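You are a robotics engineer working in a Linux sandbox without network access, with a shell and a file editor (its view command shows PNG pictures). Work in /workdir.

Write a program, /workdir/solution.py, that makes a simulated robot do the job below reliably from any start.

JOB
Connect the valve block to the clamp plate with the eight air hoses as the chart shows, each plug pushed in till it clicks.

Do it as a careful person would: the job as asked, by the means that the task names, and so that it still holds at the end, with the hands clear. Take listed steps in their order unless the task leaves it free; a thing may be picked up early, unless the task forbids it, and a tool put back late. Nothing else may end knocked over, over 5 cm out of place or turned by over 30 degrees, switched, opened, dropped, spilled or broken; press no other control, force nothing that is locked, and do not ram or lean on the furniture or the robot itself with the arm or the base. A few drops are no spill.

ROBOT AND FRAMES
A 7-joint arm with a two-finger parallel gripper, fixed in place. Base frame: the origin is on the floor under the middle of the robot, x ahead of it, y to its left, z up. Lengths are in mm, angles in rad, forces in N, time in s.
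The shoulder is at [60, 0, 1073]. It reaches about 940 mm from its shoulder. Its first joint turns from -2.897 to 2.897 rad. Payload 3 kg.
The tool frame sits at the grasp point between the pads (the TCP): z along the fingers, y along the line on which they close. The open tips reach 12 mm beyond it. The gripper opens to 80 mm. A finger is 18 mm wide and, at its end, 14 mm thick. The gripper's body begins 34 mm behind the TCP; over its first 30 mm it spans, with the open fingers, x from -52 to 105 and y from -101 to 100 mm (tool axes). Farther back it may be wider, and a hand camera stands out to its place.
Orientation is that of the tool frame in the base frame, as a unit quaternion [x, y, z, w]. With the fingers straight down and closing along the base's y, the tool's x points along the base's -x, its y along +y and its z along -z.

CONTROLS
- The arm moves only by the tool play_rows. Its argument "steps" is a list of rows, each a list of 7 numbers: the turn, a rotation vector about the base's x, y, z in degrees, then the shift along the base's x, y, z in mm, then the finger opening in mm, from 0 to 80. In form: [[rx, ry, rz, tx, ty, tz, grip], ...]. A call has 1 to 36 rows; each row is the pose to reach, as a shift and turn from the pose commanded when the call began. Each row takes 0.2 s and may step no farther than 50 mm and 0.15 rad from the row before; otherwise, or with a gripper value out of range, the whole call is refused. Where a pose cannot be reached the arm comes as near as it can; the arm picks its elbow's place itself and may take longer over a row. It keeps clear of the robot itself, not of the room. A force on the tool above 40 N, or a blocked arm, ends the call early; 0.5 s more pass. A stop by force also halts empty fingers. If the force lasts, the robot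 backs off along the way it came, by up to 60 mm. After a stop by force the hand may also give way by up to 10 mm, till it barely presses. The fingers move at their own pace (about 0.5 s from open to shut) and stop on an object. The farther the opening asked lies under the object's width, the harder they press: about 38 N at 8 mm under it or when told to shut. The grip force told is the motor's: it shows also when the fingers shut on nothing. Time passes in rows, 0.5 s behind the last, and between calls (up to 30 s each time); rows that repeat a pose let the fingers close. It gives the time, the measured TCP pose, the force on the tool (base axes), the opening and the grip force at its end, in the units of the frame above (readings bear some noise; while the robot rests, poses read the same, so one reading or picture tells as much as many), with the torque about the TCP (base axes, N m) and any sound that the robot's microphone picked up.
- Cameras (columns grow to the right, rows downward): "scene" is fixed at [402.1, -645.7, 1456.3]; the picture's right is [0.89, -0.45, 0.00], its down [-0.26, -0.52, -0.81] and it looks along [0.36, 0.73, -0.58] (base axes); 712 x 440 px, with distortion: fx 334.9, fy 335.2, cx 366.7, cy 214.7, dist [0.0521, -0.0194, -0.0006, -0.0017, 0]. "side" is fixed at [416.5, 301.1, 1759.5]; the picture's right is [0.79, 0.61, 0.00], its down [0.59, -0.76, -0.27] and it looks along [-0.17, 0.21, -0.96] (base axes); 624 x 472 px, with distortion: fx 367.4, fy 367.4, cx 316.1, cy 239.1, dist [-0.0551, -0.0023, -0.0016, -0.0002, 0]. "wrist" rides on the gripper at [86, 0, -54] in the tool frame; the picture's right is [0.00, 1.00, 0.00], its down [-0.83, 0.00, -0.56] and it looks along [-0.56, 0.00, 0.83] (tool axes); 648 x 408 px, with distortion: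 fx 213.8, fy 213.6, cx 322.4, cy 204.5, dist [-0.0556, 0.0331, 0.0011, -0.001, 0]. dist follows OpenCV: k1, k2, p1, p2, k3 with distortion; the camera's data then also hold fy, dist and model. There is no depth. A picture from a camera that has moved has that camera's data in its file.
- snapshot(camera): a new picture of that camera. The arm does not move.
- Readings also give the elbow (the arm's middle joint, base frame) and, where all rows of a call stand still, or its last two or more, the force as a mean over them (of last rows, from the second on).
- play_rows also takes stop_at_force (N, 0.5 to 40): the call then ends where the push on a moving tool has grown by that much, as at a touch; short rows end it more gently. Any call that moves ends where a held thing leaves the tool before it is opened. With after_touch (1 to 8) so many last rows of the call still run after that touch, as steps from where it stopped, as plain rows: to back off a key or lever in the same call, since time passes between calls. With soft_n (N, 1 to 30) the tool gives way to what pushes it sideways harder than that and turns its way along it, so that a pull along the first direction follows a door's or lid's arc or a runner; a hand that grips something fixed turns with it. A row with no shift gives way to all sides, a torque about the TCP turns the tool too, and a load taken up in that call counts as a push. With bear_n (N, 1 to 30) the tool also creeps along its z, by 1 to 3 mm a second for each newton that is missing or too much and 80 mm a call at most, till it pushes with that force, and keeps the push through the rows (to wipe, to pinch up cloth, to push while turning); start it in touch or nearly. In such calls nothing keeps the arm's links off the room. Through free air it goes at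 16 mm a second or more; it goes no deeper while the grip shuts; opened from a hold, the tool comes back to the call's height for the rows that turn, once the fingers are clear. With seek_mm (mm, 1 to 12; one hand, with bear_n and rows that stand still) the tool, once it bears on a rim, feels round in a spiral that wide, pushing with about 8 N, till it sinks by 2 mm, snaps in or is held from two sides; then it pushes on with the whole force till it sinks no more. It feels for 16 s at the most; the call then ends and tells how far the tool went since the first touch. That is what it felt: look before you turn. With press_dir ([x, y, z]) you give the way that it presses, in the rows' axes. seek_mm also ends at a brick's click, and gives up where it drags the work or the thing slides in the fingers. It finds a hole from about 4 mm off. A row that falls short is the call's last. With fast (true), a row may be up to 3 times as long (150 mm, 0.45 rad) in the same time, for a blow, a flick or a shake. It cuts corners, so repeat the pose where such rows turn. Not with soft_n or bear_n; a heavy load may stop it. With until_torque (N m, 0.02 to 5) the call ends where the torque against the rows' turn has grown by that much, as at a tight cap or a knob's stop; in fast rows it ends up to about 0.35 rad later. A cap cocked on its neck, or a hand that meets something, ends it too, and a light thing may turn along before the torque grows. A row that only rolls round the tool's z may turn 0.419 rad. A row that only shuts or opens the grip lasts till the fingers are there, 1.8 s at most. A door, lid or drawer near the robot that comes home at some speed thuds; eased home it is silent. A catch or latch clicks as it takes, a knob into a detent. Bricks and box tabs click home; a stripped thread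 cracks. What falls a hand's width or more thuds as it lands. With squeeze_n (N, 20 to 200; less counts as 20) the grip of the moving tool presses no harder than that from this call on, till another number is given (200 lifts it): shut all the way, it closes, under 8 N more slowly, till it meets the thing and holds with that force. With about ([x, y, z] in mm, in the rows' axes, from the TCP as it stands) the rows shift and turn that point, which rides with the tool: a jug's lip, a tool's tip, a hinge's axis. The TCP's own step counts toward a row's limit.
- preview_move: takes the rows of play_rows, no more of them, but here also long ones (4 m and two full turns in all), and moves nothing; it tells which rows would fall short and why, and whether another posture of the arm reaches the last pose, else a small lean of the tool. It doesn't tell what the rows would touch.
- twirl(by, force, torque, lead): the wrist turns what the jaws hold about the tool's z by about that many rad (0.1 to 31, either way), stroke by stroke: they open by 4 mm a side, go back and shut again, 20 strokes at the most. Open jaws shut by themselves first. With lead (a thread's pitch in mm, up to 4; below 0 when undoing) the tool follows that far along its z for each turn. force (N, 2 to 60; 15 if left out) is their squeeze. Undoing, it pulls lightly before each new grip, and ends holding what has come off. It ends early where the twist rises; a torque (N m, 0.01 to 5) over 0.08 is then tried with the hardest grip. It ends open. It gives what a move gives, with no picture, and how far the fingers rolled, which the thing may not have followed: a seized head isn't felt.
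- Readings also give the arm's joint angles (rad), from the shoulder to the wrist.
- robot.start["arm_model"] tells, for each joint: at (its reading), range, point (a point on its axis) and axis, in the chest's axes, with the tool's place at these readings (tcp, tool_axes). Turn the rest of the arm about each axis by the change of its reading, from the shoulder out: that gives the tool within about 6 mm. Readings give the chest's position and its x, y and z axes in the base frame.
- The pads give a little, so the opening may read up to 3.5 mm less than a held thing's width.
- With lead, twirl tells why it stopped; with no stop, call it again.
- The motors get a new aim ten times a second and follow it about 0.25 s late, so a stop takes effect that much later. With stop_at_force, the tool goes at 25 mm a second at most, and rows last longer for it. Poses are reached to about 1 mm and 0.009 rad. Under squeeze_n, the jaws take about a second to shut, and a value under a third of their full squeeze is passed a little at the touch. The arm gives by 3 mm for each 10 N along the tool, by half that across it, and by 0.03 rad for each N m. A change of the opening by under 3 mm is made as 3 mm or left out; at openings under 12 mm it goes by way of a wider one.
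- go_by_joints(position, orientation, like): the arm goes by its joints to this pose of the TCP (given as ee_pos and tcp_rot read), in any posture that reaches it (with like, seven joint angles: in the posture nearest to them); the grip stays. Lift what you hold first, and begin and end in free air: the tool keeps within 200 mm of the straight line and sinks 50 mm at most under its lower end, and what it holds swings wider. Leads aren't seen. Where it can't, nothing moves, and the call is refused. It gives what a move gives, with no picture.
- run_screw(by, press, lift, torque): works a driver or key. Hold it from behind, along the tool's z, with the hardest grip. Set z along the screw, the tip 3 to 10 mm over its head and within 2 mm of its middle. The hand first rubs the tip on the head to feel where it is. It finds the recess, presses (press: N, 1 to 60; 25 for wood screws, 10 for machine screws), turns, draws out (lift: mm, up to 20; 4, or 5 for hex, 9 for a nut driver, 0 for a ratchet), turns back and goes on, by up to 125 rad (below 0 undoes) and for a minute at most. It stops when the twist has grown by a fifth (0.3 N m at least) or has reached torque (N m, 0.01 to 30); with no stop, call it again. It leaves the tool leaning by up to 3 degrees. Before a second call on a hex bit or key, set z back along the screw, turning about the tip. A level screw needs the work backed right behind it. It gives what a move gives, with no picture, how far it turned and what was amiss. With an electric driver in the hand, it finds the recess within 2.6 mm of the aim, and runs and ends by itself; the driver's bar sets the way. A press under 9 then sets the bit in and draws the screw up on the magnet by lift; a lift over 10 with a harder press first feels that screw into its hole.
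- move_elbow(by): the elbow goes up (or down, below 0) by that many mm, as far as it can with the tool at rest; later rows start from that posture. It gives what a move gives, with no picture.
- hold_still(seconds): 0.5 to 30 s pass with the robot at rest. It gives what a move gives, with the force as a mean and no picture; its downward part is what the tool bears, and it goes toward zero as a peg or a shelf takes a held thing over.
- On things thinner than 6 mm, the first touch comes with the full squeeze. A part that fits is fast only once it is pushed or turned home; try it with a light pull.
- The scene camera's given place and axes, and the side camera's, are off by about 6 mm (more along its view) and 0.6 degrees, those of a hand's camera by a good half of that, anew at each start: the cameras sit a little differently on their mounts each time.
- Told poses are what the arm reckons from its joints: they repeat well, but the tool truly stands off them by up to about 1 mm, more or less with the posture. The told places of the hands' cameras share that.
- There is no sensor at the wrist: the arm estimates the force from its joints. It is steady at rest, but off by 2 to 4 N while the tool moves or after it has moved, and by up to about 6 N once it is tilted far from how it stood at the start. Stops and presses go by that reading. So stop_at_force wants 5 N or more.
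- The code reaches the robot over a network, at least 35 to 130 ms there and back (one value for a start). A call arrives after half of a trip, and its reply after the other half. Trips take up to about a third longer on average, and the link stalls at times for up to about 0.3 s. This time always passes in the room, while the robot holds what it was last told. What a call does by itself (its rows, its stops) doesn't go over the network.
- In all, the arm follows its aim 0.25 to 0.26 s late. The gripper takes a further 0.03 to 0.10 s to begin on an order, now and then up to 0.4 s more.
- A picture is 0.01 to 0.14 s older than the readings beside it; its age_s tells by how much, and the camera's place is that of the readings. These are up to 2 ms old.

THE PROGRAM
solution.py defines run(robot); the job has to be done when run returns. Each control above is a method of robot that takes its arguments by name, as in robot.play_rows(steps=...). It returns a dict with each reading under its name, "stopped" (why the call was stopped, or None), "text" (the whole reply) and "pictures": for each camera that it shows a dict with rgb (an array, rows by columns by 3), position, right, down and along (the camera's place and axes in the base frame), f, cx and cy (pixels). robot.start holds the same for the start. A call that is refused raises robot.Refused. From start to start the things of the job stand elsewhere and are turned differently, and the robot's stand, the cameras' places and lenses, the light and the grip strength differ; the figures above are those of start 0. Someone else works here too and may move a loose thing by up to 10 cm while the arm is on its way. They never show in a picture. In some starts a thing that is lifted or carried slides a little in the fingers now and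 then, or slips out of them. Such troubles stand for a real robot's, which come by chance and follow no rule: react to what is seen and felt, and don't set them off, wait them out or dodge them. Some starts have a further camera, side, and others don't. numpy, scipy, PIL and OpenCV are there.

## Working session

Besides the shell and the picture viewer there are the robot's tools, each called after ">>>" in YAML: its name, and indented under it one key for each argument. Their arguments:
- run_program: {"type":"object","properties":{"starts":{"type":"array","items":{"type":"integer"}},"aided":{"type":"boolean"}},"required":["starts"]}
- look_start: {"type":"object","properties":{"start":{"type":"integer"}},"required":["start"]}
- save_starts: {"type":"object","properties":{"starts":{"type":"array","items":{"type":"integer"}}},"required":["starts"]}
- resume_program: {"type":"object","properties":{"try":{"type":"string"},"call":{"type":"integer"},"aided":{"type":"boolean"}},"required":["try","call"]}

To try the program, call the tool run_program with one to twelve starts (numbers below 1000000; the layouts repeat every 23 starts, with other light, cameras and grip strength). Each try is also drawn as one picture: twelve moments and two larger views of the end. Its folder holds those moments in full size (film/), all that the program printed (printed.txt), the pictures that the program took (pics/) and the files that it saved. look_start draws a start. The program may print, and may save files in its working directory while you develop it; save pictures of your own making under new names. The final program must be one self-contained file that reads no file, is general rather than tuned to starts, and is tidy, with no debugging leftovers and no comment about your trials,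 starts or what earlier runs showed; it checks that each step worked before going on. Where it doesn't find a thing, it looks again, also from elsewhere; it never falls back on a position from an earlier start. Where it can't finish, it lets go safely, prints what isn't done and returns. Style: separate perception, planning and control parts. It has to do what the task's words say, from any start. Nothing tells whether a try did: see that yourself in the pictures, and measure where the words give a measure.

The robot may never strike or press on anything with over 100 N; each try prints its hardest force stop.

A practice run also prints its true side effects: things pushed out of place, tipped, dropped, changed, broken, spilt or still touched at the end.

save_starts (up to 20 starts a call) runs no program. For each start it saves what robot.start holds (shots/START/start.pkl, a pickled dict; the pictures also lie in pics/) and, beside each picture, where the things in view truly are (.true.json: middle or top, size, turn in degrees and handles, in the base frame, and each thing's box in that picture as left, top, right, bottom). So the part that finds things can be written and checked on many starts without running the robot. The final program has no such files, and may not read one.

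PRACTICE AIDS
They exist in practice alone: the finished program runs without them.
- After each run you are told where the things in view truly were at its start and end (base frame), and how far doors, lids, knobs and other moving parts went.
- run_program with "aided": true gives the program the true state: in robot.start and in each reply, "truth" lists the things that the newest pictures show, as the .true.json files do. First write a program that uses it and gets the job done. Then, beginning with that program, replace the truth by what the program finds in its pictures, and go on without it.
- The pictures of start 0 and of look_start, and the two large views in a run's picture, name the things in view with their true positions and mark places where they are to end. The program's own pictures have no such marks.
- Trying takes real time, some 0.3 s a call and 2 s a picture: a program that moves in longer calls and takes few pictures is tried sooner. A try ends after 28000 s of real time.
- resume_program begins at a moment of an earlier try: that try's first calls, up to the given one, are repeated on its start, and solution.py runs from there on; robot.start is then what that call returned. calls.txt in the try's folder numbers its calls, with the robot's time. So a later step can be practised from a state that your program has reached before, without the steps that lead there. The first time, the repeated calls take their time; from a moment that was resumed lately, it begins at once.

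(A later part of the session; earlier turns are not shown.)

```bash
cd /workdir && cat src/40_plugs.py
```

```text
# ======================================================================================
# Perception: plugs
# ======================================================================================

@dataclass
class Plug:
    """The middle of a plug's sleeve, the way its pin points, and how well it was seen (0 to 1)."""
    colour: str
    place: np.ndarray
    yaw: float
    pitch: float = 0.0
    match: float = 0.0

    @property
    def axis(self):
        return heading(self.yaw, self.pitch)

    def at(self, along):
        return self.place + np.multiply.outer(along, self.axis)

    def shifted(self, offset):
        return replace(self, place=self.place + offset)

    def swivelled(self, yaw, pitch):
        """The plug turned about its pin to point another way."""
        return replace(self, place=self.at(PIN_MIDDLE) - heading(yaw, pitch) * PIN_MIDDLE, yaw=yaw, pitch=pitch)

    def seen_at_height(self, view, z):
        """The plug moved along a view's line of sight to another height."""
        sight = self.place - view.position
        return self.shifted(sight * (z - self.place[2]) / sight[2])


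# A plug from back to front: start, end, radius, and whether that part is coloured or brass.
PLUG_PARTS = [(-40.0, TAIL_END, HOSE_RADIUS, 1, 0), (TAIL_END, -14.0, 3.4, 0, 1), (-14.0, -SLEEVE_HALF, 4.3, 0, 1),
              (-SLEEVE_HALF, -8.5, 6.15, 1, 0), (-8.5, 9.45, 7.45, 1, 0), (9.45, 13.5, 6.9, 0, 1),
              (13.5, 17.9, 6.3, 0, 1), (17.9, PIN_END, 3.0, 0, 0)]
PATCH_ALONG, PATCH_ACROSS = np.meshgrid(np.arange(-32.0, 34.1), np.arange(-12.0, 12.1))


def plug_patch(plug, view):
    """A grid of points in the plane through the plug's axis that faces the camera."""
    across = unit(np.cross(plug.axis, plug.place - view.position))
    return plug.at(PATCH_ALONG) + PATCH_ACROSS[..., None] * across


def plug_maps(plug, view):
    return view.tint[plug.colour], view.tint[BRASS if plug.colour == YELLOW else YELLOW]


def expected_patches(plug, view):
    """How the patch should look in the plug's two maps, and how much each cell counts."""
    coloured, brass, body = np.zeros((3,) + PATCH_ALONG.shape)
    sight = plug.place - view.position
    lengthwise = sight @ plug.axis
    sideways = max(np.linalg.norm(np.cross(sight, plug.axis)), 0.3 * abs(lengthwise))
    for start, end, radius, is_coloured, is_brass in PLUG_PARTS[::-1 if lengthwise > 0 else 1]:
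        bulge = np.sqrt(np.maximum(radius ** 2 - PATCH_ACROSS ** 2, 0)) / sideways
        inside = np.minimum(PATCH_ALONG - start + bulge * abs(lengthwise + start),
                            end - PATCH_ALONG + bulge * abs(lengthwise + end))
        cover = np.clip(inside + 0.5, 0, 1) * np.clip(radius - np.abs(PATCH_ACROSS) + 0.5, 0, 1)
        coloured += cover * (max(is_coloured, is_brass * (plug.colour == YELLOW)) - coloured)
        brass += cover * (0.75 * is_brass - brass)
        body = np.maximum(body, cover)
    blur = 0.3 + 0.9 * np.linalg.norm(sight) / view.focal[0]
    expected = [cv2.GaussianBlur(patch, (0, 0), blur) for patch in (coloured, brass)]
    if plug.colour == BLUE:        # blue and brass cancel where they blur into each other
        expected = np.maximum([expected[0] - 2.5 * expected[1], expected[1] - 0.4 * expected[0]], 0)
    near = np.clip(3 * cv2.GaussianBlur(body, (0, 0), 1.5 + blur), 0, 1)
    return np.array(expected), np.array([near, 0.8 * cv2.GaussianBlur(body, (0, 0), blur)])


def seen_patches(plug, view):
    points = plug_patch(plug, view)
    return np.array([view.sample(image, points) for image in plug_maps(plug, view)])


def plug_match(plug, view, model=None):
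    """Correlation of what is seen with what is expected."""
    expected, weights = model or expected_patches(plug, view)
    a, b = (weights * (patch - np.average(patch, axis=(1, 2), weights=weights ** 2)[:, None, None])
            for patch in (expected, seen_patches(plug, view)))
    ab, aa, bb = np.sum([a * b, a * a, b * b], axis=(2, 3))
    return float(np.mean(ab / np.sqrt(aa * (bb + 2.0))))


def fit_plug(plug, views, leeway=(20.0, 20.0, 0.01, 20.0, 0.01), rounds=2):
    """The pose that best explains the views.

    leeway tells how far the truth may be from the given plug: along it, across it, upward,
    in yaw and in pitch.
    """
    views = [view for view in views if view.shows(plug.at([TAIL_END, COLLAR_END])).all()]
    if not views:
        return replace(plug, match=0.0)
    leeway = np.array(leeway)
    free = np.flatnonzero(leeway > 0.05)
    level = np.array([heading(plug.yaw), heading(plug.yaw + 90), [0, 0, 1]])

    def moved(x):
        return replace(plug, place=plug.place + x[:3] @ level, yaw=plug.yaw + x[3], pitch=plug.pitch + x[4])

    def misfit(x):
        return np.concatenate([(weights * (seen_patches(moved(x), view) - expected)).ravel()
                               for view, (expected, weights) in zip(views, models)])

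    x = np.zeros(5)
    for _ in range(rounds):
        models = [expected_patches(moved(x), view) for view in views]
        for _ in range(5):
            errors = misfit(x)
            slopes = np.array([misfit(x + step) - misfit(x - step) for step in 0.5 * np.eye(5)[free]])
            trusted = slopes / (1 + (errors / 0.4) ** 2)
            stiffness = 1.0 / leeway[free] ** 2
            step = np.linalg.solve(trusted @ slopes.T + np.diag(stiffness + 0.01),
                                   -trusted @ errors - stiffness * x[free])
            x[free] += np.clip(step, -4, 4)
            if np.abs(step).max() < 0.05:
                break
    found = moved(x)
    return replace(found, match=float(np.mean([plug_match(found, view) for view in views])))


def level_grid(xs, ys, z):
    x, y = np.meshgrid(xs, ys)
    return np.dstack([x, y, np.full_like(x, z)])


def find_plugs(views, grid, wanted=None):
    """The plugs that lie within a grid of 1 mm cells; the first view leads the search."""
    view = views[0]
    found = []
    for colour in [wanted] if wanted else [BLUE, YELLOW]:
        mask = (view.sample(view.tint[colour], grid) > 0.55).astype(np.uint8)
        depth = cv2.GaussianBlur(cv2.distanceTransform(mask, cv2.DIST_L2, 5), (0, 0), 1.5)
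        peaks = np.argwhere((depth == ndimage.maximum_filter(depth, 7)) & (depth > 3.9) & (depth < 14))
        seeds = []
        for point in sorted(map(tuple, peaks), key=lambda peak: -depth[peak]):
            if all(np.linalg.norm(grid[point] - seed) > 8 for seed in seeds):
                seeds.append(grid[point])
        for seed in seeds[:40]:
            guesses = []
            for yaw in np.arange(0.0, 360.0, 18.0):
                plug = Plug(colour, seed, yaw)
                model = expected_patches(plug, view)
                for shift in (-9.0, -4.5, 0.0, 4.5):
                    guess = replace(plug, place=plug.at(shift))
                    guesses.append(replace(guess, match=plug_match(guess, view, model)))
            best = max(guesses, key=lambda guess: guess.match)
            if best.match > 0.35:
                found.append(fit_plug(best, views))
    distinct = []
    for plug in sorted(found, key=lambda plug: -plug.match):
        if all(plug.colour != other.colour or np.linalg.norm(plug.at(4.0) - other.at(4.0)) > 12 for other in distinct):
            distinct.append(plug)
    return distinct


def find_again(guess, overview, close):
    """The plug of an overview as a close view shows it, at the height where the two agree, or None."""
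    ticks = np.arange(-36.0, 36.0)
    grid = level_grid(guess.place[0] + ticks, guess.place[1] + ticks, guess.place[2])
    options = []
    for seen in find_plugs([close], grid, guess.colour) + [fit_plug(guess, [close])]:
        if seen.match > 0.55 and abs(wrapped(seen.yaw - guess.yaw)) < 35.0:
            for z in (SLEEVE_RADIUS, 15.0, 25.0):
                lifted = seen.seen_at_height(close, z)
                miss = np.linalg.norm(lifted.place - guess.seen_at_height(overview, z).place)
                options.append((miss + 0.2 * z - 10.0 * seen.match, miss, lifted))
    _, miss, plug = min(options, key=lambda option: option[0], default=(0.0, np.inf, None))
    return plug if miss < 12.0 else None


def looks_seated(seated, view):
    """Whether a view shows a plug as deep in its port as the given one."""
    seen = fit_plug(seated, [view], (8.0, 1.5, 0.01, 3.0, 0.01))
    return seen.match > 0.5 and (seated.place - seen.place) @ seated.axis < 2.3


def measure_plug(plug, above, oblique):
    """The full pose of a plug that was found in the view from above."""
    guesses = [replace(plug.seen_at_height(above, z), pitch=pitch)
               for z in np.arange(SLEEVE_RADIUS, 34.0, 3.0) for pitch in (0.0, -12.0, 12.0)]
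    guess = max(guesses, key=lambda guess: plug_match(guess, oblique))
    plug = fit_plug(guess, [above, oblique], (10.0, 10.0, 8.0, 10.0, 15.0), rounds=3)
    if plug.place[2] < SLEEVE_RADIUS + 2.2 and abs(plug.pitch) < 2.0:
        return replace(plug.seen_at_height(above, SLEEVE_RADIUS), pitch=0.0)
    return plug.seen_at_height(above, max(plug.place[2] - 0.5, SLEEVE_RADIUS))
```

```bash
cd /workdir && cat src/45_hoses.py src/50_hand.py
```

```text
# ======================================================================================
# Perception: which plugs share a hose
# ======================================================================================

TRACE_STEPS = 79
TRACE_STEP = HOSE_LENGTH / TRACE_STEPS
TRACE_SLACK = 5            # steps by which a hose may seem longer or shorter than it is


class Trace:
    """All likely courses of the hose that leaves a plug, found by a beam search in one view."""

    def __init__(self, plug, view, steps=TRACE_STEPS + TRACE_SLACK):
        own = cv2.GaussianBlur(view.tint[plug.colour], (0, 0), 0.8)
        other = view.tint[YELLOW if plug.colour == BLUE else BLUE]
        lack = np.clip(1 - 1.1 * own, 0, 1) * (1 - 0.7 * ndimage.maximum_filter(other, 5))
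        bends = np.radians([-14.0, -6.0, 0.0, 6.0, 14.0])
        tail = plug.at(TAIL_END)
        points, angles, costs = tail[None], np.radians([plug.yaw + 180.0]), np.zeros(1)
        self.layers = [(points, angles, costs, np.zeros(1, int))]
        for step in range(1, steps + 1):
            parents = np.repeat(np.arange(len(costs)), len(bends))
            bend = np.tile(bends, len(costs))
            angles = angles[parents] + bend
            points = points[parents] + TRACE_STEP * np.c_[np.cos(angles), np.sin(angles), 0 * angles]
            points[:, 2] = HOSE_RADIUS + (tail[2] - HOSE_RADIUS) * np.exp(-(step * TRACE_STEP / 80.0) ** 2)
            gaps = np.where(view.shows(points), view.sample(lack, points[None])[0], 0.6)
            costs = costs[parents] + gaps + (bend / np.radians(20.0)) ** 2
            order = np.argsort(costs)
            cells = np.round(np.c_[points[order, :2] / [2.5, 2.5], angles[order] / np.radians(7.0)]) @ [1e6, 1e3, 1]
            keep = order[np.sort(np.unique(cells, return_index=True)[1])[:1500]]
            points, angles, costs = points[keep], angles[keep], costs[keep]
            self.layers.append((points, angles, costs, parents[keep]))

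    def course(self, step, index):
        points = []
        for layer in self.layers[step::-1]:
            points.append(layer[0][index])
            index = layer[3][index]
        return np.array(points[::-1])

    def toward(self, plug):
        """Cost and course of the best way to another plug."""
        options = []
        for step in range(TRACE_STEPS - TRACE_SLACK, TRACE_STEPS + TRACE_SLACK + 1):
            points, angles, costs, _ = self.layers[step]
            miss = np.linalg.norm(points[:, :2] - plug.at(TAIL_END)[:2], axis=1)
            total = (costs + (miss / 5.0) ** 2 + (wrapped(np.degrees(angles) - plug.yaw) / 20.0) ** 2
                     + 0.25 * (step - TRACE_STEPS) ** 2)
            options.append((total.min(), step, total.argmin()))
        cost, step, index = min(options)
        return cost, self.course(step, index)

    def open_ended(self):
        """Cost and course of the greater part of the hose, wherever it goes on to."""
        return 2 * self.layers[TRACE_STEPS // 2][2][0], self.course(3 * TRACE_STEPS // 4, 0)


@dataclass
class Hose:
    """A hose that is not fully connected: its loose plugs, and the port that holds its other
    plug, if any. Of a stray hose only one plug is in view, be it loose or in the port.
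    The course begins at the first plug."""
    colour: str
    plugs: list
    course: np.ndarray
    port: tuple = None
    stray: bool = False
    doubt: float = 0.0

    def course_from(self, plug):
        return self.course if plug is self.plugs[0] else self.course[::-1]


def former_hose(plug, hoses):
    """The hose of an earlier survey that had a plug just where this one lies."""
    for hose in hoses:
        for old in hose.plugs:
            if (old.colour == plug.colour and np.linalg.norm((old.place - plug.place)[:2]) < 7
                    and abs(wrapped(old.yaw - plug.yaw)) < 15):
                return hose
    return None


def pair_plugs(view, plugs, anchors, count, earlier):
    """Sorts plugs of one colour into count hoses.

    anchors maps each port that holds one end of a hose to the plug in it. A hose with both
    plugs hidden is left out.
    """
    traces = [Trace(plug, view) for plug in plugs]
    owners = [former_hose(plug, earlier) for plug in plugs]
    surprise = [60.0 * max(0.0, 0.76 - plug.match) for plug in plugs]
    options = []
    for i, plug in enumerate(plugs):
        cost, course = traces[i].open_ended()
        options.append((cost + surprise[i] + 25.0, {i}, Hose(plug.colour, [plug], course, stray=True)))
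        for j in range(i):
            cost, course = traces[i].toward(plugs[j])
            cost = min(cost, traces[j].toward(plug)[0] + 5.0)
            torn = owners[i] is not None and owners[j] is not None and owners[i] is not owners[j]
            options.append((cost + surprise[i] + surprise[j] + 10.0 * torn, {i, j},
                            Hose(plug.colour, [plug, plugs[j]], course)))
    strays = []
    for port, seated in anchors.items():
        trace = Trace(seated, view)
        strays.append(Hose(seated.colour, [seated], trace.open_ended()[1], port, stray=True))
        for i, plug in enumerate(plugs):
            cost, course = trace.toward(plug)
            torn = owners[i] is not None and owners[i].port != port
            options.append((min(cost, 50.0) + surprise[i] + 10.0 * torn, {i, port},
                            Hose(plug.colour, [plug], course[::-1] if cost < 50 else traces[i].open_ended()[1], port)))
    missing = 70.0
    options = sorted((option for option in options if option[0] < missing), key=lambda option: option[0])

    def choices(start, used, loose):
        yield []
        for k in range(start, len(options)):
            _, ends, hose = options[k]
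            if not ends & used and (hose.port or loose):
                for rest in choices(k + 1, used | ends, loose - (hose.port is None)):
                    yield [options[k]] + rest

    def total(choice):
        return sum(cost - missing for cost, _, _ in choice)

    ranked = sorted(choices(0, set(), count - len(anchors)), key=total)
    for _, ends, hose in ranked[0]:
        rival = next(choice for choice in ranked if all(ends != other for _, other, _ in choice))
        hose.doubt = float(np.exp((total(ranked[0]) - total(rival)) / 3.0))
    hoses = [hose for _, _, hose in ranked[0]]
    return hoses + [stray for stray in strays if all(stray.port != hose.port for hose in hoses)]


def clutter(views, points):
    """Whether a hose or plug is seen at the points, by the first view that shows each."""
    taken = np.zeros(points.shape[:2], bool)
    for view in views[::-1]:
        tinted = np.maximum(view.sample(view.tint[BLUE], points), view.sample(view.tint[YELLOW], points)) > 0.45
        taken = np.where(view.shows_openly(points), tinted, taken)
    return taken


class Surroundings:
    """How much room there is on either side of a plug and the hose behind it.

    Stations are counted from the middle of the sleeve toward the pin, so the hose has negative ones.
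    """

    def __init__(self, plug, course, views, others):
        self.plug = plug
        line = np.vstack([plug.at([PIN_END + 10.0, TAIL_END]), course[2:]])
        along = PIN_END + 10.0 - np.r_[0, np.cumsum(np.linalg.norm(np.diff(line, axis=0), axis=1))]
        self.stations = np.arange(PIN_END + 10.0, max(along[-1], -370.0), -2.0)
        self.points = np.column_stack([np.interp(-self.stations, -along, column) for column in line.T])
        forward = -ndimage.gaussian_filter1d(self.points, 3.0, axis=0, order=1, mode="nearest")
        self.yaws = np.degrees(np.arctan2(forward[:, 1], forward[:, 0]))
        self.radii = np.where((self.stations > -SLEEVE_HALF - 3) & (self.stations < COLLAR_END + 3),
                              SLEEVE_RADIUS, np.where(self.stations > TAIL_END - 2, 4.5, HOSE_RADIUS))
        left = unit(np.cross([0, 0, 1], forward))
        offsets = np.arange(-45.0, 45.1, 0.5)
        grid = self.points[:, None] + offsets[:, None] * left[:, None]
        taken = clutter(views, grid)
        bulky = np.zeros_like(taken)
        for other in others:
            for station, radius in ((-5.0, 7.5), (3.0, 7.5), (11.0, 7.5), (21.0, 3.0), (27.0, 3.0)):
                bulky |= np.linalg.norm((grid - other.at(station))[..., :2], axis=-1) < radius
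        if plug.place[2] > SLEEVE_RADIUS + 3.0:        # it lies on top: hoses under it aren't in the way
            taken &= (self.stations < TAIL_END)[:, None]
        beside = np.abs(offsets) > self.radii[:, None] + 2.0
        self.room, self.room_over_hoses = (
            np.column_stack([np.where(blocked & beside & (side * offsets > 0), np.abs(offsets), 45.0).min(axis=1)
                             for side in (1, -1)]) for blocked in (taken & (grid[..., 1] < -4.0) | bulky, bulky))

    def at(self, station):
        """Place, direction and radius there."""
        here = np.abs(self.stations - station).argmin()
        return self.points[here], self.yaws[here], self.radii[np.abs(self.stations - station) <= 5.0].max()

    def gaps(self, station, over_hoses=False):
        """The gaps for a finger on the left and on the right."""
        room = self.room_over_hoses if over_hoses else self.room
        return room[np.abs(self.stations - station) <= 10.0].min(axis=0) - self.at(station)[2]

    def is_crossed(self, start, end):
        """Whether something may lie across between two stations."""
        span = (self.stations >= start) & (self.stations <= end)
        return (self.room[span] - self.radii[span, None]).min(axis=0).max() < 4.0


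# ======================================================================================
# Planning: where the hand can go
# ======================================================================================

TIP_REACH = 12.0           # the finger tips reach this far beyond the TCP
FINGER_HALF_WIDTH = 9.0
FINGER_THICKNESS = 13.0
CAMERA_IN_TOOL = np.array([86.0, 0.0, -54.0])


@dataclass
class Pose:
    """A pose of the tool. With no pitch and roll the fingers point straight down and close
    across the direction yaw, with the camera behind them. Pitch leans the hand backward,
    roll leans it to the right."""
    place: np.ndarray
    yaw: float
    pitch: float = 0.0
    roll: float = 0.0

    def __post_init__(self):
        self.place = np.array(self.place, float)

    @property
    def rotation(self):
        return turn("z", self.yaw) * turn("x", self.roll) * turn("y", 180.0 - self.pitch)

    def shifted(self, offset):
        return replace(self, place=self.place + offset)

    def at_height(self, z):
        return replace(self, place=np.r_[self.place[:2], z])

    def between(self, other, share):
        return Pose(*(a + (b - a) * share for a, b in zip(vars(self).values(), vars(other).values())))


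def camera_pose(place, yaw, pitch):
    """The pose of the tool that puts its camera at a place."""
    pose = Pose(place, yaw, pitch)
    return pose.shifted(-pose.rotation.apply(CAMERA_IN_TOOL))


# The underside of the gripper's body and of its camera, in the tool frame.
HAND_POINTS = np.array([[x, y, -34.0] for x in (-32, -16, 0, 16, 32) for y in np.linspace(-101, 101, 21)]
                       + [[x, y, -42.0] for x in (-52, 75, 105) for y in (-16, 16)])


def finger_corners(opening):
    half = opening / 2 + FINGER_THICKNESS
    return np.array([[x, y, z] for x in (-FINGER_HALF_WIDTH, FINGER_HALF_WIDTH) for y in (-half, half)
                     for z in (TIP_REACH, -30.0)])


def tip_drop(pose, opening):
    """How far the lowest corner of the fingers lies under the TCP."""
    return -pose.rotation.apply(finger_corners(opening))[:, 2].min()


class Bench:
    """The two blocks, the ports that hold a plug, and the arm's shoulder.

    A port is a pair: block number, place in its row.
    """

    def __init__(self, blocks, shoulder):
        self.blocks, self.shoulder, self.leans = blocks, shoulder, {}
        self.seated = set()

    def seated_plug(self, port, short_by=0.0):
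        block = self.blocks[port[0]]
        return Plug(port_colour(port[1]), block.port(port[1]) - block.inward * (COLLAR_END + short_by), block.yaw + 90)

    def stretch(self, pose):
        """Distance from the shoulder to the wrist; the straight arm spans 719."""
        along = pose.rotation.apply([0, 0, 1])
        flange = pose.place - 207.0 * along - self.shoulder
        return float(np.hypot(flange @ along, np.linalg.norm(np.cross(flange, along)) - 88.0))

    def reaches(self, pose, limit=708.0):
        twist = wrapped(pose.yaw - yaw_of(pose.place - self.shoulder) - 45.0)
        return 212.0 < self.stretch(pose) < limit and abs(twist) < 150.0

    def floor(self, points, margin):
        """The height of the blocks under the points."""
        floor = np.zeros(len(points))
        for block, fittings in zip(self.blocks, FITTINGS_HEIGHT):
            over = block.covers(points, margin)
            floor[over] = np.where(block.local(points[over])[:, 1] > FITTINGS_FRONT - margin, fittings, BLOCK_HEIGHT)
        return floor

    def headroom(self, pose):
        """How far the gripper's body stays over the blocks, and over plugs lying on the table."""
        points = pose.place + pose.rotation.apply(HAND_POINTS)
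        return float((points[:, 2] - np.maximum(self.floor(points, 4.0), 2 * SLEEVE_RADIUS)).min())

    def fingers_clear(self, pose, opening, margin=1.0):
        """Whether the fingers stay off the blocks and off the plugs that are in them."""
        corners = pose.place + pose.rotation.apply(finger_corners(opening))
        floor = self.floor(corners, margin)
        if np.any((floor > 0) & (corners[:, 2] < floor + margin)):
            return False
        for port in self.seated:
            local = pose.rotation.inv().apply(self.seated_plug(port).at(np.arange(-24.0, 19.0, 6.0)) - pose.place)
            reach = np.array([FINGER_HALF_WIDTH, opening / 2 + FINGER_THICKNESS]) + SLEEVE_RADIUS + margin
            if np.any(np.all(np.abs(local[:, :2]) < reach, axis=1) & (local[:, 2] < TIP_REACH + SLEEVE_RADIUS)):
                return False
        return True

    def allows(self, pose, opening):
        return self.reaches(pose) and self.headroom(pose) > 2.5 and self.fingers_clear(pose, opening)

    def lean_at(self, port):
        """The least pitch and roll with which the arm reaches a port."""
        plug = self.seated_plug(port)

        def cost(lean):
            pose = Pose(plug.at(1.0), plug.yaw, *lean)
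            pose = pose.shifted(pose.rotation.apply([0, 0, -8.0]))
            return (lean[0] + 1.2 * abs(lean[1]) + 0.06 * max(self.stretch(pose) - 696.0, 0) ** 2
                    + 10.0 * max(-self.headroom(pose), 0))

        if port not in self.leans:
            self.leans[port] = min(itertools.product(np.arange(0.0, 20.1, 2.0), np.arange(-20.0, 20.1, 2.0)), key=cost)
        return self.leans[port]

    def view_from_above(self, plug):
        """A pose from which the camera looks down on a plug."""
        poses = [camera_pose(np.r_[plug.at(-back)[:2], height], plug.yaw + swing, pitch)
                 for swing in (0, 45, -45, 180) for height in (170.0, 195.0)
                 for pitch, back in ((-15, 25.0), (-5, 35.0), (5, 55.0))]
        return next((pose for pose in poses if self.reaches(pose, 700.0) and self.fingers_clear(pose, 50.0, 15.0)),
                    poses[3])
```

```bash
cd /workdir && cat src/55_plan.py src/60_arm.py src/70_setup.py
```

```text
# ======================================================================================
# Planning: grasps and the order of the work
# ======================================================================================

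WORK_AREA = (-60.0, 690.0, -285.0, -50.0)      # where a plug may be laid: x from, x to, y from, y to
NARROWEST_GAP = 11.5       # a finger rolls a neighbour aside to get into a gap this narrow
EASY_GAP = 16.0
SHALLOWEST_HOLD = 9.7      # a sleeve's axis may lie this far beyond the TCP
OVER_HOSES = 9.5           # finger tips at this height pass over hoses but still push a sleeve


@dataclass
class Grasp:
    """Where the open fingers go down, and the station on the plug or hose that they take.

    With a sidestep, they first stop over the hoses and push the plug to these offsets to its left.
    """
    pose: Pose
    opening: float
    station: float
    width: float
    cost: float
    sidestep: tuple = ()


def in_work_area(points, margin=0.0):
    x, y = np.moveaxis(np.asarray(points)[..., :2], -1, 0)
    return ((x > WORK_AREA[0] - margin) & (x < WORK_AREA[1] + margin)
            & (y > WORK_AREA[2] - margin) & (y < WORK_AREA[3] + margin))


def runs_off(hose):
    """Whether a hose goes out of sight over a block or the table's edge."""
    return hose.stray and not in_work_area(hose.course[-1], 40.0)


def grasp_at(bench, place, yaw, radius, gaps, pitch, station):
    """The best grasp of a round thing at a given pitch, or None."""
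    if min(gaps) < NARROWEST_GAP:
        return None
    play = np.clip((np.asarray(gaps) - FINGER_THICKNESS) / 2 - 0.3, -0.3, 12.0 - radius)
    opening = max(2 * radius + play.sum(), 12.0)
    for roll in (0.0, 3.0, -3.0, 6.0, -6.0, 9.0, -9.0):
        pose = Pose(place, yaw, pitch, roll)
        upward = -pose.rotation.apply([0, 0, 1])
        depth = max((tip_drop(pose, opening) + 0.8 - place[2]) / upward[2], TIP_REACH - radius + 1.0)
        pose = pose.shifted(upward * depth + heading(yaw + 90) * (play[0] - play[1]) / 2)
        if depth < (SHALLOWEST_HOLD if radius > 5 else 10.5) and bench.allows(pose, opening):
            return Grasp(pose, opening, station, 2 * radius, abs(roll) + max(17.0 - min(gaps), 0.0))
    return None


def sidestep_grasps(bench, around, pitch, station):
    """Grasps that first push the sleeve away from a hose beside it, or plough that hose aside."""
    plug, gaps = around.plug, around.gaps(station)
    wide = np.minimum(around.gaps(station, over_hoses=True), EASY_GAP)
    grasp = grasp_at(bench, plug.at(station), plug.yaw, SLEEVE_RADIUS, wide, pitch, station)
    if grasp is None or min(gaps) >= 13.0 or around.is_crossed(station - 10.0, station + 10.0):
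        return []
    grasps = []
    for side, (ahead, behind) in ((1, gaps), (-1, gaps[::-1])):
        end = EASY_GAP + 2.0 - behind if behind < 13.0 else 0.0
        farthest = end if ahead - end >= EASY_GAP - 2.0 else end + EASY_GAP + 4.0
        poses = [grasp.pose.shifted(heading(plug.yaw + 90) * side * offset) for offset in (farthest, end)]
        if farthest and bench.allows(poses[0].shifted([0, 0, 8.0]), grasp.opening) and bench.allows(poses[1], grasp.opening):
            grasps.append(replace(grasp, cost=grasp.cost + 5.0 + 0.2 * farthest, sidestep=(side * farthest, side * end)))
    return grasps


def plan_grasp(bench, around, port):
    """A grasp of the sleeve with which the plug can go straight into the port, or None."""
    plug = around.plug
    pitch = bench.lean_at(port)[0] + plug.pitch
    grasps = []
    for station, more in itertools.product((0.0, -4.0, 4.0, -7.0), (0.0, 6.0)):
        grasps.append(grasp_at(bench, plug.at(station), plug.yaw, SLEEVE_RADIUS, around.gaps(station), pitch + more, station))
        grasps += sidestep_grasps(bench, around, pitch + more, station)
    return min(filter(None, grasps), default=None,
               key=lambda grasp: grasp.cost + 0.4 * abs(grasp.station) + 0.5 * (grasp.pose.pitch - pitch))


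def pinch_at(bench, around, station, over_hoses=False):
    """A grasp of the plug or its hose, good enough to move it, or None."""
    (place, yaw, radius), gaps = around.at(station), around.gaps(station, over_hoses)
    if over_hoses:
        gaps = np.minimum(gaps, EASY_GAP)
    for flip, pitch in ((0, 0.0), (0, 8.0), (180, 0.0), (180, -8.0)):
        grasp = grasp_at(bench, place, yaw + flip, radius, gaps[::-1] if flip else gaps, pitch, station)
        if grasp:
            return replace(grasp, cost=grasp.cost + 0.02 * flip + 10.0 * over_hoses)
    return None


def plan_pinches(bench, around):
    """Up to three different grasps on the plug or the hose near it, the best first. One may be
    a shallow grasp of the sleeve, with the finger tips resting on the hoses beside it."""
    stretches = [(0.0, 8.0, 16.0, -8.0)] + [start - np.arange(0.0, 36.0, 6.0) for start in (-26.0, -62.0, -98.0, -134.0)]
    groups = [[pinch_at(bench, around, station) for station in stations] for stations in stretches]
    if not any(groups[0]):
        groups[0] = [pinch_at(bench, around, station, over_hoses=True) for station in stretches[0]
                     if not around.is_crossed(station - 10.0, station + 10.0)]

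    def cost(grasp):
        return grasp.cost + 0.1 * abs(grasp.station)

    return sorted((min(filter(None, group), key=cost) for group in groups if any(group)), key=cost)[:3]


def plan_haul(bench, around, swing):
    """A pinch of a hose whose far end is out of sight, and the pull that draws that end in, or None."""
    inside = in_work_area(around.points) & (around.stations < -90.0)
    pinches = list(filter(None, (pinch_at(bench, around, station) for station in around.stations[inside][::3])))
    if not pinches:
        return None
    pinch = min(pinches, key=lambda grasp: grasp.cost + 0.05 * grasp.station)
    length = 80.0 if in_work_area(around.points[-1], 30.0) else 240.0
    end = pinch.pose.place + heading(around.yaws[inside][-1] + swing) * length
    return pinch, np.r_[np.clip(end[:2], WORK_AREA[::2], WORK_AREA[1::2]) - pinch.pose.place[:2], 0.0]


def plan_rest(bench, view, plug, hose, port):
    """A clear place near the plug from which it can be taken to its port."""
    own = cKDTree(np.vstack([hose.course[:, :2], plug.at(np.arange(TAIL_END, PIN_END, 3.0))[:, :2]]))
    grid = level_grid(np.arange(-120.0, 760.0, 2.0), np.arange(-330.0, 0.0, 2.0), 5.0)
    others = grid[clutter([view], grid)][:, :2]
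    others = others[own.query(others)[0] > 8.0]
    others = others[np.linalg.norm(others - plug.at(4.0)[:2], axis=1) > 14.0]
    pitch = bench.lean_at(port)[0]
    rests = []
    for along, across in itertools.product(np.arange(-100.0, 101.0, 20.0), np.arange(-120.0, 121.0, 8.0)):
        place = np.r_[(plug.place + heading(plug.yaw) * along + heading(plug.yaw + 90) * across)[:2], SLEEVE_RADIUS]
        if not in_work_area(place):
            continue
        root = bench.seated_plug(hose.port).at(-55.0) if hose.port else hose.course_from(plug)[-1]
        if hose.port and np.linalg.norm(place - root) > max(430.0, np.linalg.norm(plug.place - root) - 5.0):
            continue
        yaw = plug.yaw + 0.6 * wrapped(yaw_of(place - hose.course_from(plug)[30]) - plug.yaw)
        local = np.abs((others - place[:2]) @ np.array([heading(yaw), heading(yaw + 90)])[:, :2].T - [6.0, 0.0])
        crowd = np.clip(33.0 - local[:, 1], 0, 8) * np.clip(30.0 - local[:, 0], 0, 8) / 64.0
        rests.append((0.5 * min(crowd.sum(), 60.0) + 0.05 * crowd.sum() + 0.1 * np.hypot(along, across),
                      Plug(plug.colour, place, yaw)))
    for _, rest in sorted(rests, key=lambda rest: rest[0]):
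        if np.linalg.norm(rest.place - plug.place) > 12.0 and all(
                grasp_at(bench, rest.place + [0, nearer, 0], rest.yaw, SLEEVE_RADIUS, (30, 30), pitch, 0.0)
                for nearer in (0.0, 6.0)):
            return rest
    return None


def plan_rake(bench, around):
    """Start and end of a stroke of the shut fingers that draws a plug away from the blocks."""
    strokes = []
    for station in np.arange(4.0, -190.0, -6.0):
        span = np.abs(around.stations - station) <= 14.0
        place = around.at(station)[0]
        behind = (around.points[span, 1] + around.radii[span]).max()
        for pitch in (12.0, 18.0):
            start = Pose([place[0], behind + 12.0, 0.0], 90.0, pitch)
            start = start.at_height(tip_drop(start, 0.0) + 1.0)
            while start.place[1] > behind and not bench.allows(start, 0.0):
                start = start.shifted([0, -1.0, 0])
            if bench.allows(start, 0.0):
                squeeze = max(behind + 8.0 - start.place[1], 0.0)
                strokes.append((0.08 * abs(station) + 2.0 * squeeze, start, behind))
                break
    if not strokes:
        return None
    _, start, behind = min(strokes, key=lambda stroke: stroke[0])
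    return start, start.shifted([0, behind + 8.0 - start.place[1] - max(around.plug.place[1] + 66.0, 25.0), 0])


def plan_nudge(bench, around):
    """Start and end of a stroke that parts a plug from another one close beside it, or None.

    The shut fingers lean so that their leading edge dips into the groove between the two.
    """
    plug, gaps = around.plug, around.gaps(0.0, over_hoses=True)
    if min(gaps) >= NARROWEST_GAP:
        return None
    left, side = heading(plug.yaw + 90), 1 if gaps[0] < gaps[1] else -1
    groove = plug.at(2.0) + left * side * (SLEEVE_RADIUS + max(min(gaps), 0.0) / 2) + [0, 0, 2.0]
    for way, lean in itertools.product((-side, side) if max(gaps) > 25.0 else (side, -side), (21.0, 15.0)):
        start = Pose(groove + left * way, plug.yaw, 0.0, -way * lean)
        start = start.shifted(-start.rotation.apply([0, way * FINGER_THICKNESS, TIP_REACH]))
        end = start.shifted(left * way * 22.0)
        if bench.allows(start, 0.0) and bench.allows(end, 0.0) and in_work_area(end.place, 5.0):
            return start, end
    return None


def links_of(chart):
    """The pairs of ports to join, in the best order: wide, shallow loops go in first, so that
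    the loops don't come to lie on the hoses that are still to be picked up."""
    links = [((0, 2 * valve + k), (1, 2 * clamp + k)) for valve, clamp in enumerate(chart) for k in (0, 1)]
    return sorted(links, key=lambda link: link[0][1] - link[1][1])


def choose_task(bench, links, hoses, trouble):
    """The hose, the plug and the port to work on next; trouble(hose, plug, port) rates a choice.

    A hose that is half connected comes first, then the one that lies nearest to the blocks.
    """
    tasks, seated = [], bench.seated
    nearest = max((hose.course[:, 1].mean() for hose in hoses if not hose.port), default=0.0)
    for hose in hoses:
        if hose.port:
            port = next(link[1 - link.index(hose.port)] for link in links if hose.port in link)
            tasks.append((trouble(hose, hose.plugs[0], port) - 100.0, hose, hose.plugs[0], port))
            continue
        rank, link = next((rank, link) for rank, link in enumerate(links)
                          if port_colour(link[0][1]) == hose.colour and not seated & set(link))
        waiting = sum(not set(earlier) <= seated for earlier in links[:rank])
        ends = sorted((hose.course[0], hose.course[-1]), key=lambda end: end[0])
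        for plug in hose.plugs:
            side = int(plug.at(TAIL_END)[0] > np.mean(ends, axis=0)[0])
            slack = abs(np.linalg.norm(bench.seated_plug(link[side]).at(-50.0) - ends[1 - side]) - 440.0)
            cost = (0.5 * (nearest - hose.course[:, 1].mean()) + 6.0 * waiting + 0.03 * slack + 40.0 * hose.doubt
                    - 60.0 * runs_off(hose) + trouble(hose, plug, link[side]))
            tasks.append((cost, hose, plug, link[side]))
    return min(tasks, key=lambda task: task[0])[1:] if tasks else None


# ======================================================================================
# Control: the arm
# ======================================================================================

GIVE = 0.27                # mm by which the arm gives for each newton


class Arm:
    """Moves the tool through poses given in a frame, and takes wrist pictures."""

    def __init__(self, robot):
        self.robot = robot
        self.reply = robot.start
        self.aim = self.measured        # the commanded place and rotation, in the base frame
        self.frame = Frame()
        self.mount = np.zeros(6)
        self.opening = 80.0
        self.sounds = []
        self.shoulder_in_base = np.array(robot.start["chest position"]) + [60.0, 0.0, 0.0]

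    @property
    def shoulder(self):
        return self.frame.from_base(self.shoulder_in_base)

    @property
    def measured(self):
        return np.array(self.reply["ee_pos"], float), Rotation.from_quat(self.reply["tcp_rot"])

    @property
    def pose(self):
        return self.as_pose(*self.measured)

    @property
    def commanded(self):
        return self.as_pose(*self.aim)

    @property
    def force(self):
        return self.frame.rotation.inv().apply(self.reply["force"])

    def as_pose(self, place, rotation):
        yaw, roll, pitch = (self.frame.rotation.inv() * rotation * turn("y", 180.0)).as_euler("ZXY", degrees=True)
        return self.unwound(Pose(self.frame.from_base(place), yaw, -pitch, roll))

    def unwound(self, pose):
        """The same pose, its yaw counted the way that the last joint can turn."""
        middle = yaw_of(pose.place - self.shoulder) + 45.0
        return replace(pose, yaw=middle + wrapped(pose.yaw - middle))

    def rows_through(self, poses, speed):
        """Poses one row apart, from the present one through the given ones."""
        rows, last = [], self.commanded
        for pose in map(self.unwound, poses):
            swing = np.linalg.norm([pose.yaw - last.yaw, pose.pitch - last.pitch, pose.roll - last.roll])
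            count = int(np.ceil(max(np.linalg.norm(pose.place - last.place) / (0.2 * speed), swing / 7.0, 0.1)))
            rows += [last.between(pose, (k + 1) / count) for k in range(count)]
            last = pose
        return rows

    def play(self, rows, **options):
        """Plays poses as one call; tells whether it ran to its end."""
        aims = [(self.frame.to_base(row.place), self.frame.rotation * row.rotation) for row in rows]
        steps = [[*(rotation * self.aim[1].inv()).as_rotvec(degrees=True).tolist(),
                  *(place - self.aim[0]).tolist(), float(self.opening)] for place, rotation in aims]
        self.reply = self.robot.play_rows(steps=steps, **options)
        self.sounds.append(str(self.reply.get("heard") or ""))
        self.aim = self.measured if self.reply["stopped"] or "bear_n" in options else aims[-1]
        return not self.reply["stopped"]

    def move(self, *poses, speed=220.0, opening=None, **options):
        """Goes through the poses; tells whether it got there without being stopped."""
        if opening is not None:
            self.opening = opening
        rows = self.rows_through(poses, speed)
        rows += rows[-1:] * (not options)
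        for part in np.array_split(np.arange(len(rows)), (len(rows) + 23) // 24):
            if not self.play([rows[k] for k in part], **options):
                return False
        if np.linalg.norm(self.measured[0] - self.aim[0]) > 2.5 and np.linalg.norm(self.force) < 6.0:
            self.aim = self.measured
        return True

    def stay(self, **options):
        return self.play([self.commanded] * 2, **options)

    def feel_for_hole(self, direction, radius):
        self.stay(bear_n=9.0, seek_mm=radius, press_dir=self.frame.rotation.apply(direction).tolist())

    def shift_for(self, force, unloaded):
        """How to shift the aim so that the tool comes nearer to exerting a force, and nothing else."""
        return np.clip((force + self.force - unloaded) * GIVE, -3.0, 3.0)

    def grip(self, opening):
        """Opens or shuts the fingers in place; gives the width that they end at."""
        self.opening = opening
        self.stay()
        return self.reply["opening"]

    def look(self, *poses, **options):
        if poses:
            self.move(*poses, **options)
        return View(self.robot.snapshot(camera="wrist")["pictures"]["wrist"], self.frame, self.mount)


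# ======================================================================================
# The job: finding the bench
# ======================================================================================

class GiveUp(Exception):
    """The job can't be carried on."""


def bench_frame(valves):
    return Frame(valves.first - [0.0, 0.0, PORT_HEIGHT], valves.yaw)


def sight_blocks(arm):
    """Looks round till both blocks are in one picture; gives them in the base frame."""
    ahead = yaw_of(arm.pose.place - arm.shoulder)
    for radius, height in ((400.0, 80.0), (480.0, 150.0)):
        for swing in (0.0, 35.0, -35.0, 70.0, -70.0):
            way = [Pose(arm.shoulder + heading(yaw) * radius + [0, 0, height], yaw, -10.0)
                   for yaw in np.linspace(yaw_of(arm.pose.place - arm.shoulder), ahead + swing, 5)[1:]]
            rows = find_port_rows(arm.look(*way))
            if not rows:
                continue
            middle = np.mean([row.port(3.5) for row in rows], axis=0)
            for along in (0.0, 150.0, -150.0):
                place = middle + heading(rows[0].yaw) * along - rows[0].inward * 90.0 + [0, 0, 170.0]
                blocks = find_blocks(arm.look(Pose(place, rows[0].yaw + 90.0)))
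                if blocks:
                    return blocks
            arm.move(way[-1])
    raise GiveUp("the valve block and the clamp plate weren't found")


def measure_blocks(arm, blocks):
    """Measures the blocks and the camera's mount, and sets the arm's frame to the bench."""
    views = []
    for lift in (0.0, 25.0, 50.0):
        arm.frame = bench_frame(blocks[0])
        for place, yaw, pitch in (((280, -140, 240), 90, -15), ((400, -80, 140), 125, 15), ((440, -70, 120), 90, 12),
                                  ((120, -60, 120), 90, 5), ((160, -80, 140), 55, 10), ((280, -72, 160), 90, 0)):
            views.append(arm.look(Pose(place, yaw, pitch).shifted([0, -lift, lift])))
        fitted, mount, sightings = calibrate(views, blocks)
        if sightings >= 12:
            arm.frame, arm.mount = bench_frame(fitted[0]), mount
            return [Block(arm.frame.from_base(block.first), wrapped(block.yaw - arm.frame.yaw)) for block in fitted]
    raise GiveUp("the ports couldn't be measured")


def look_at_chart(arm):
    for place, pitch in (((280, -50, 280), 55), ((280, -20, 260), 60), ((220, -60, 300), 50), ((340, -60, 300), 50)):
        chart = read_chart(arm.look(Pose(place, 90.0, pitch)))
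        if chart:
            return chart
    raise GiveUp("the chart couldn't be read")
```

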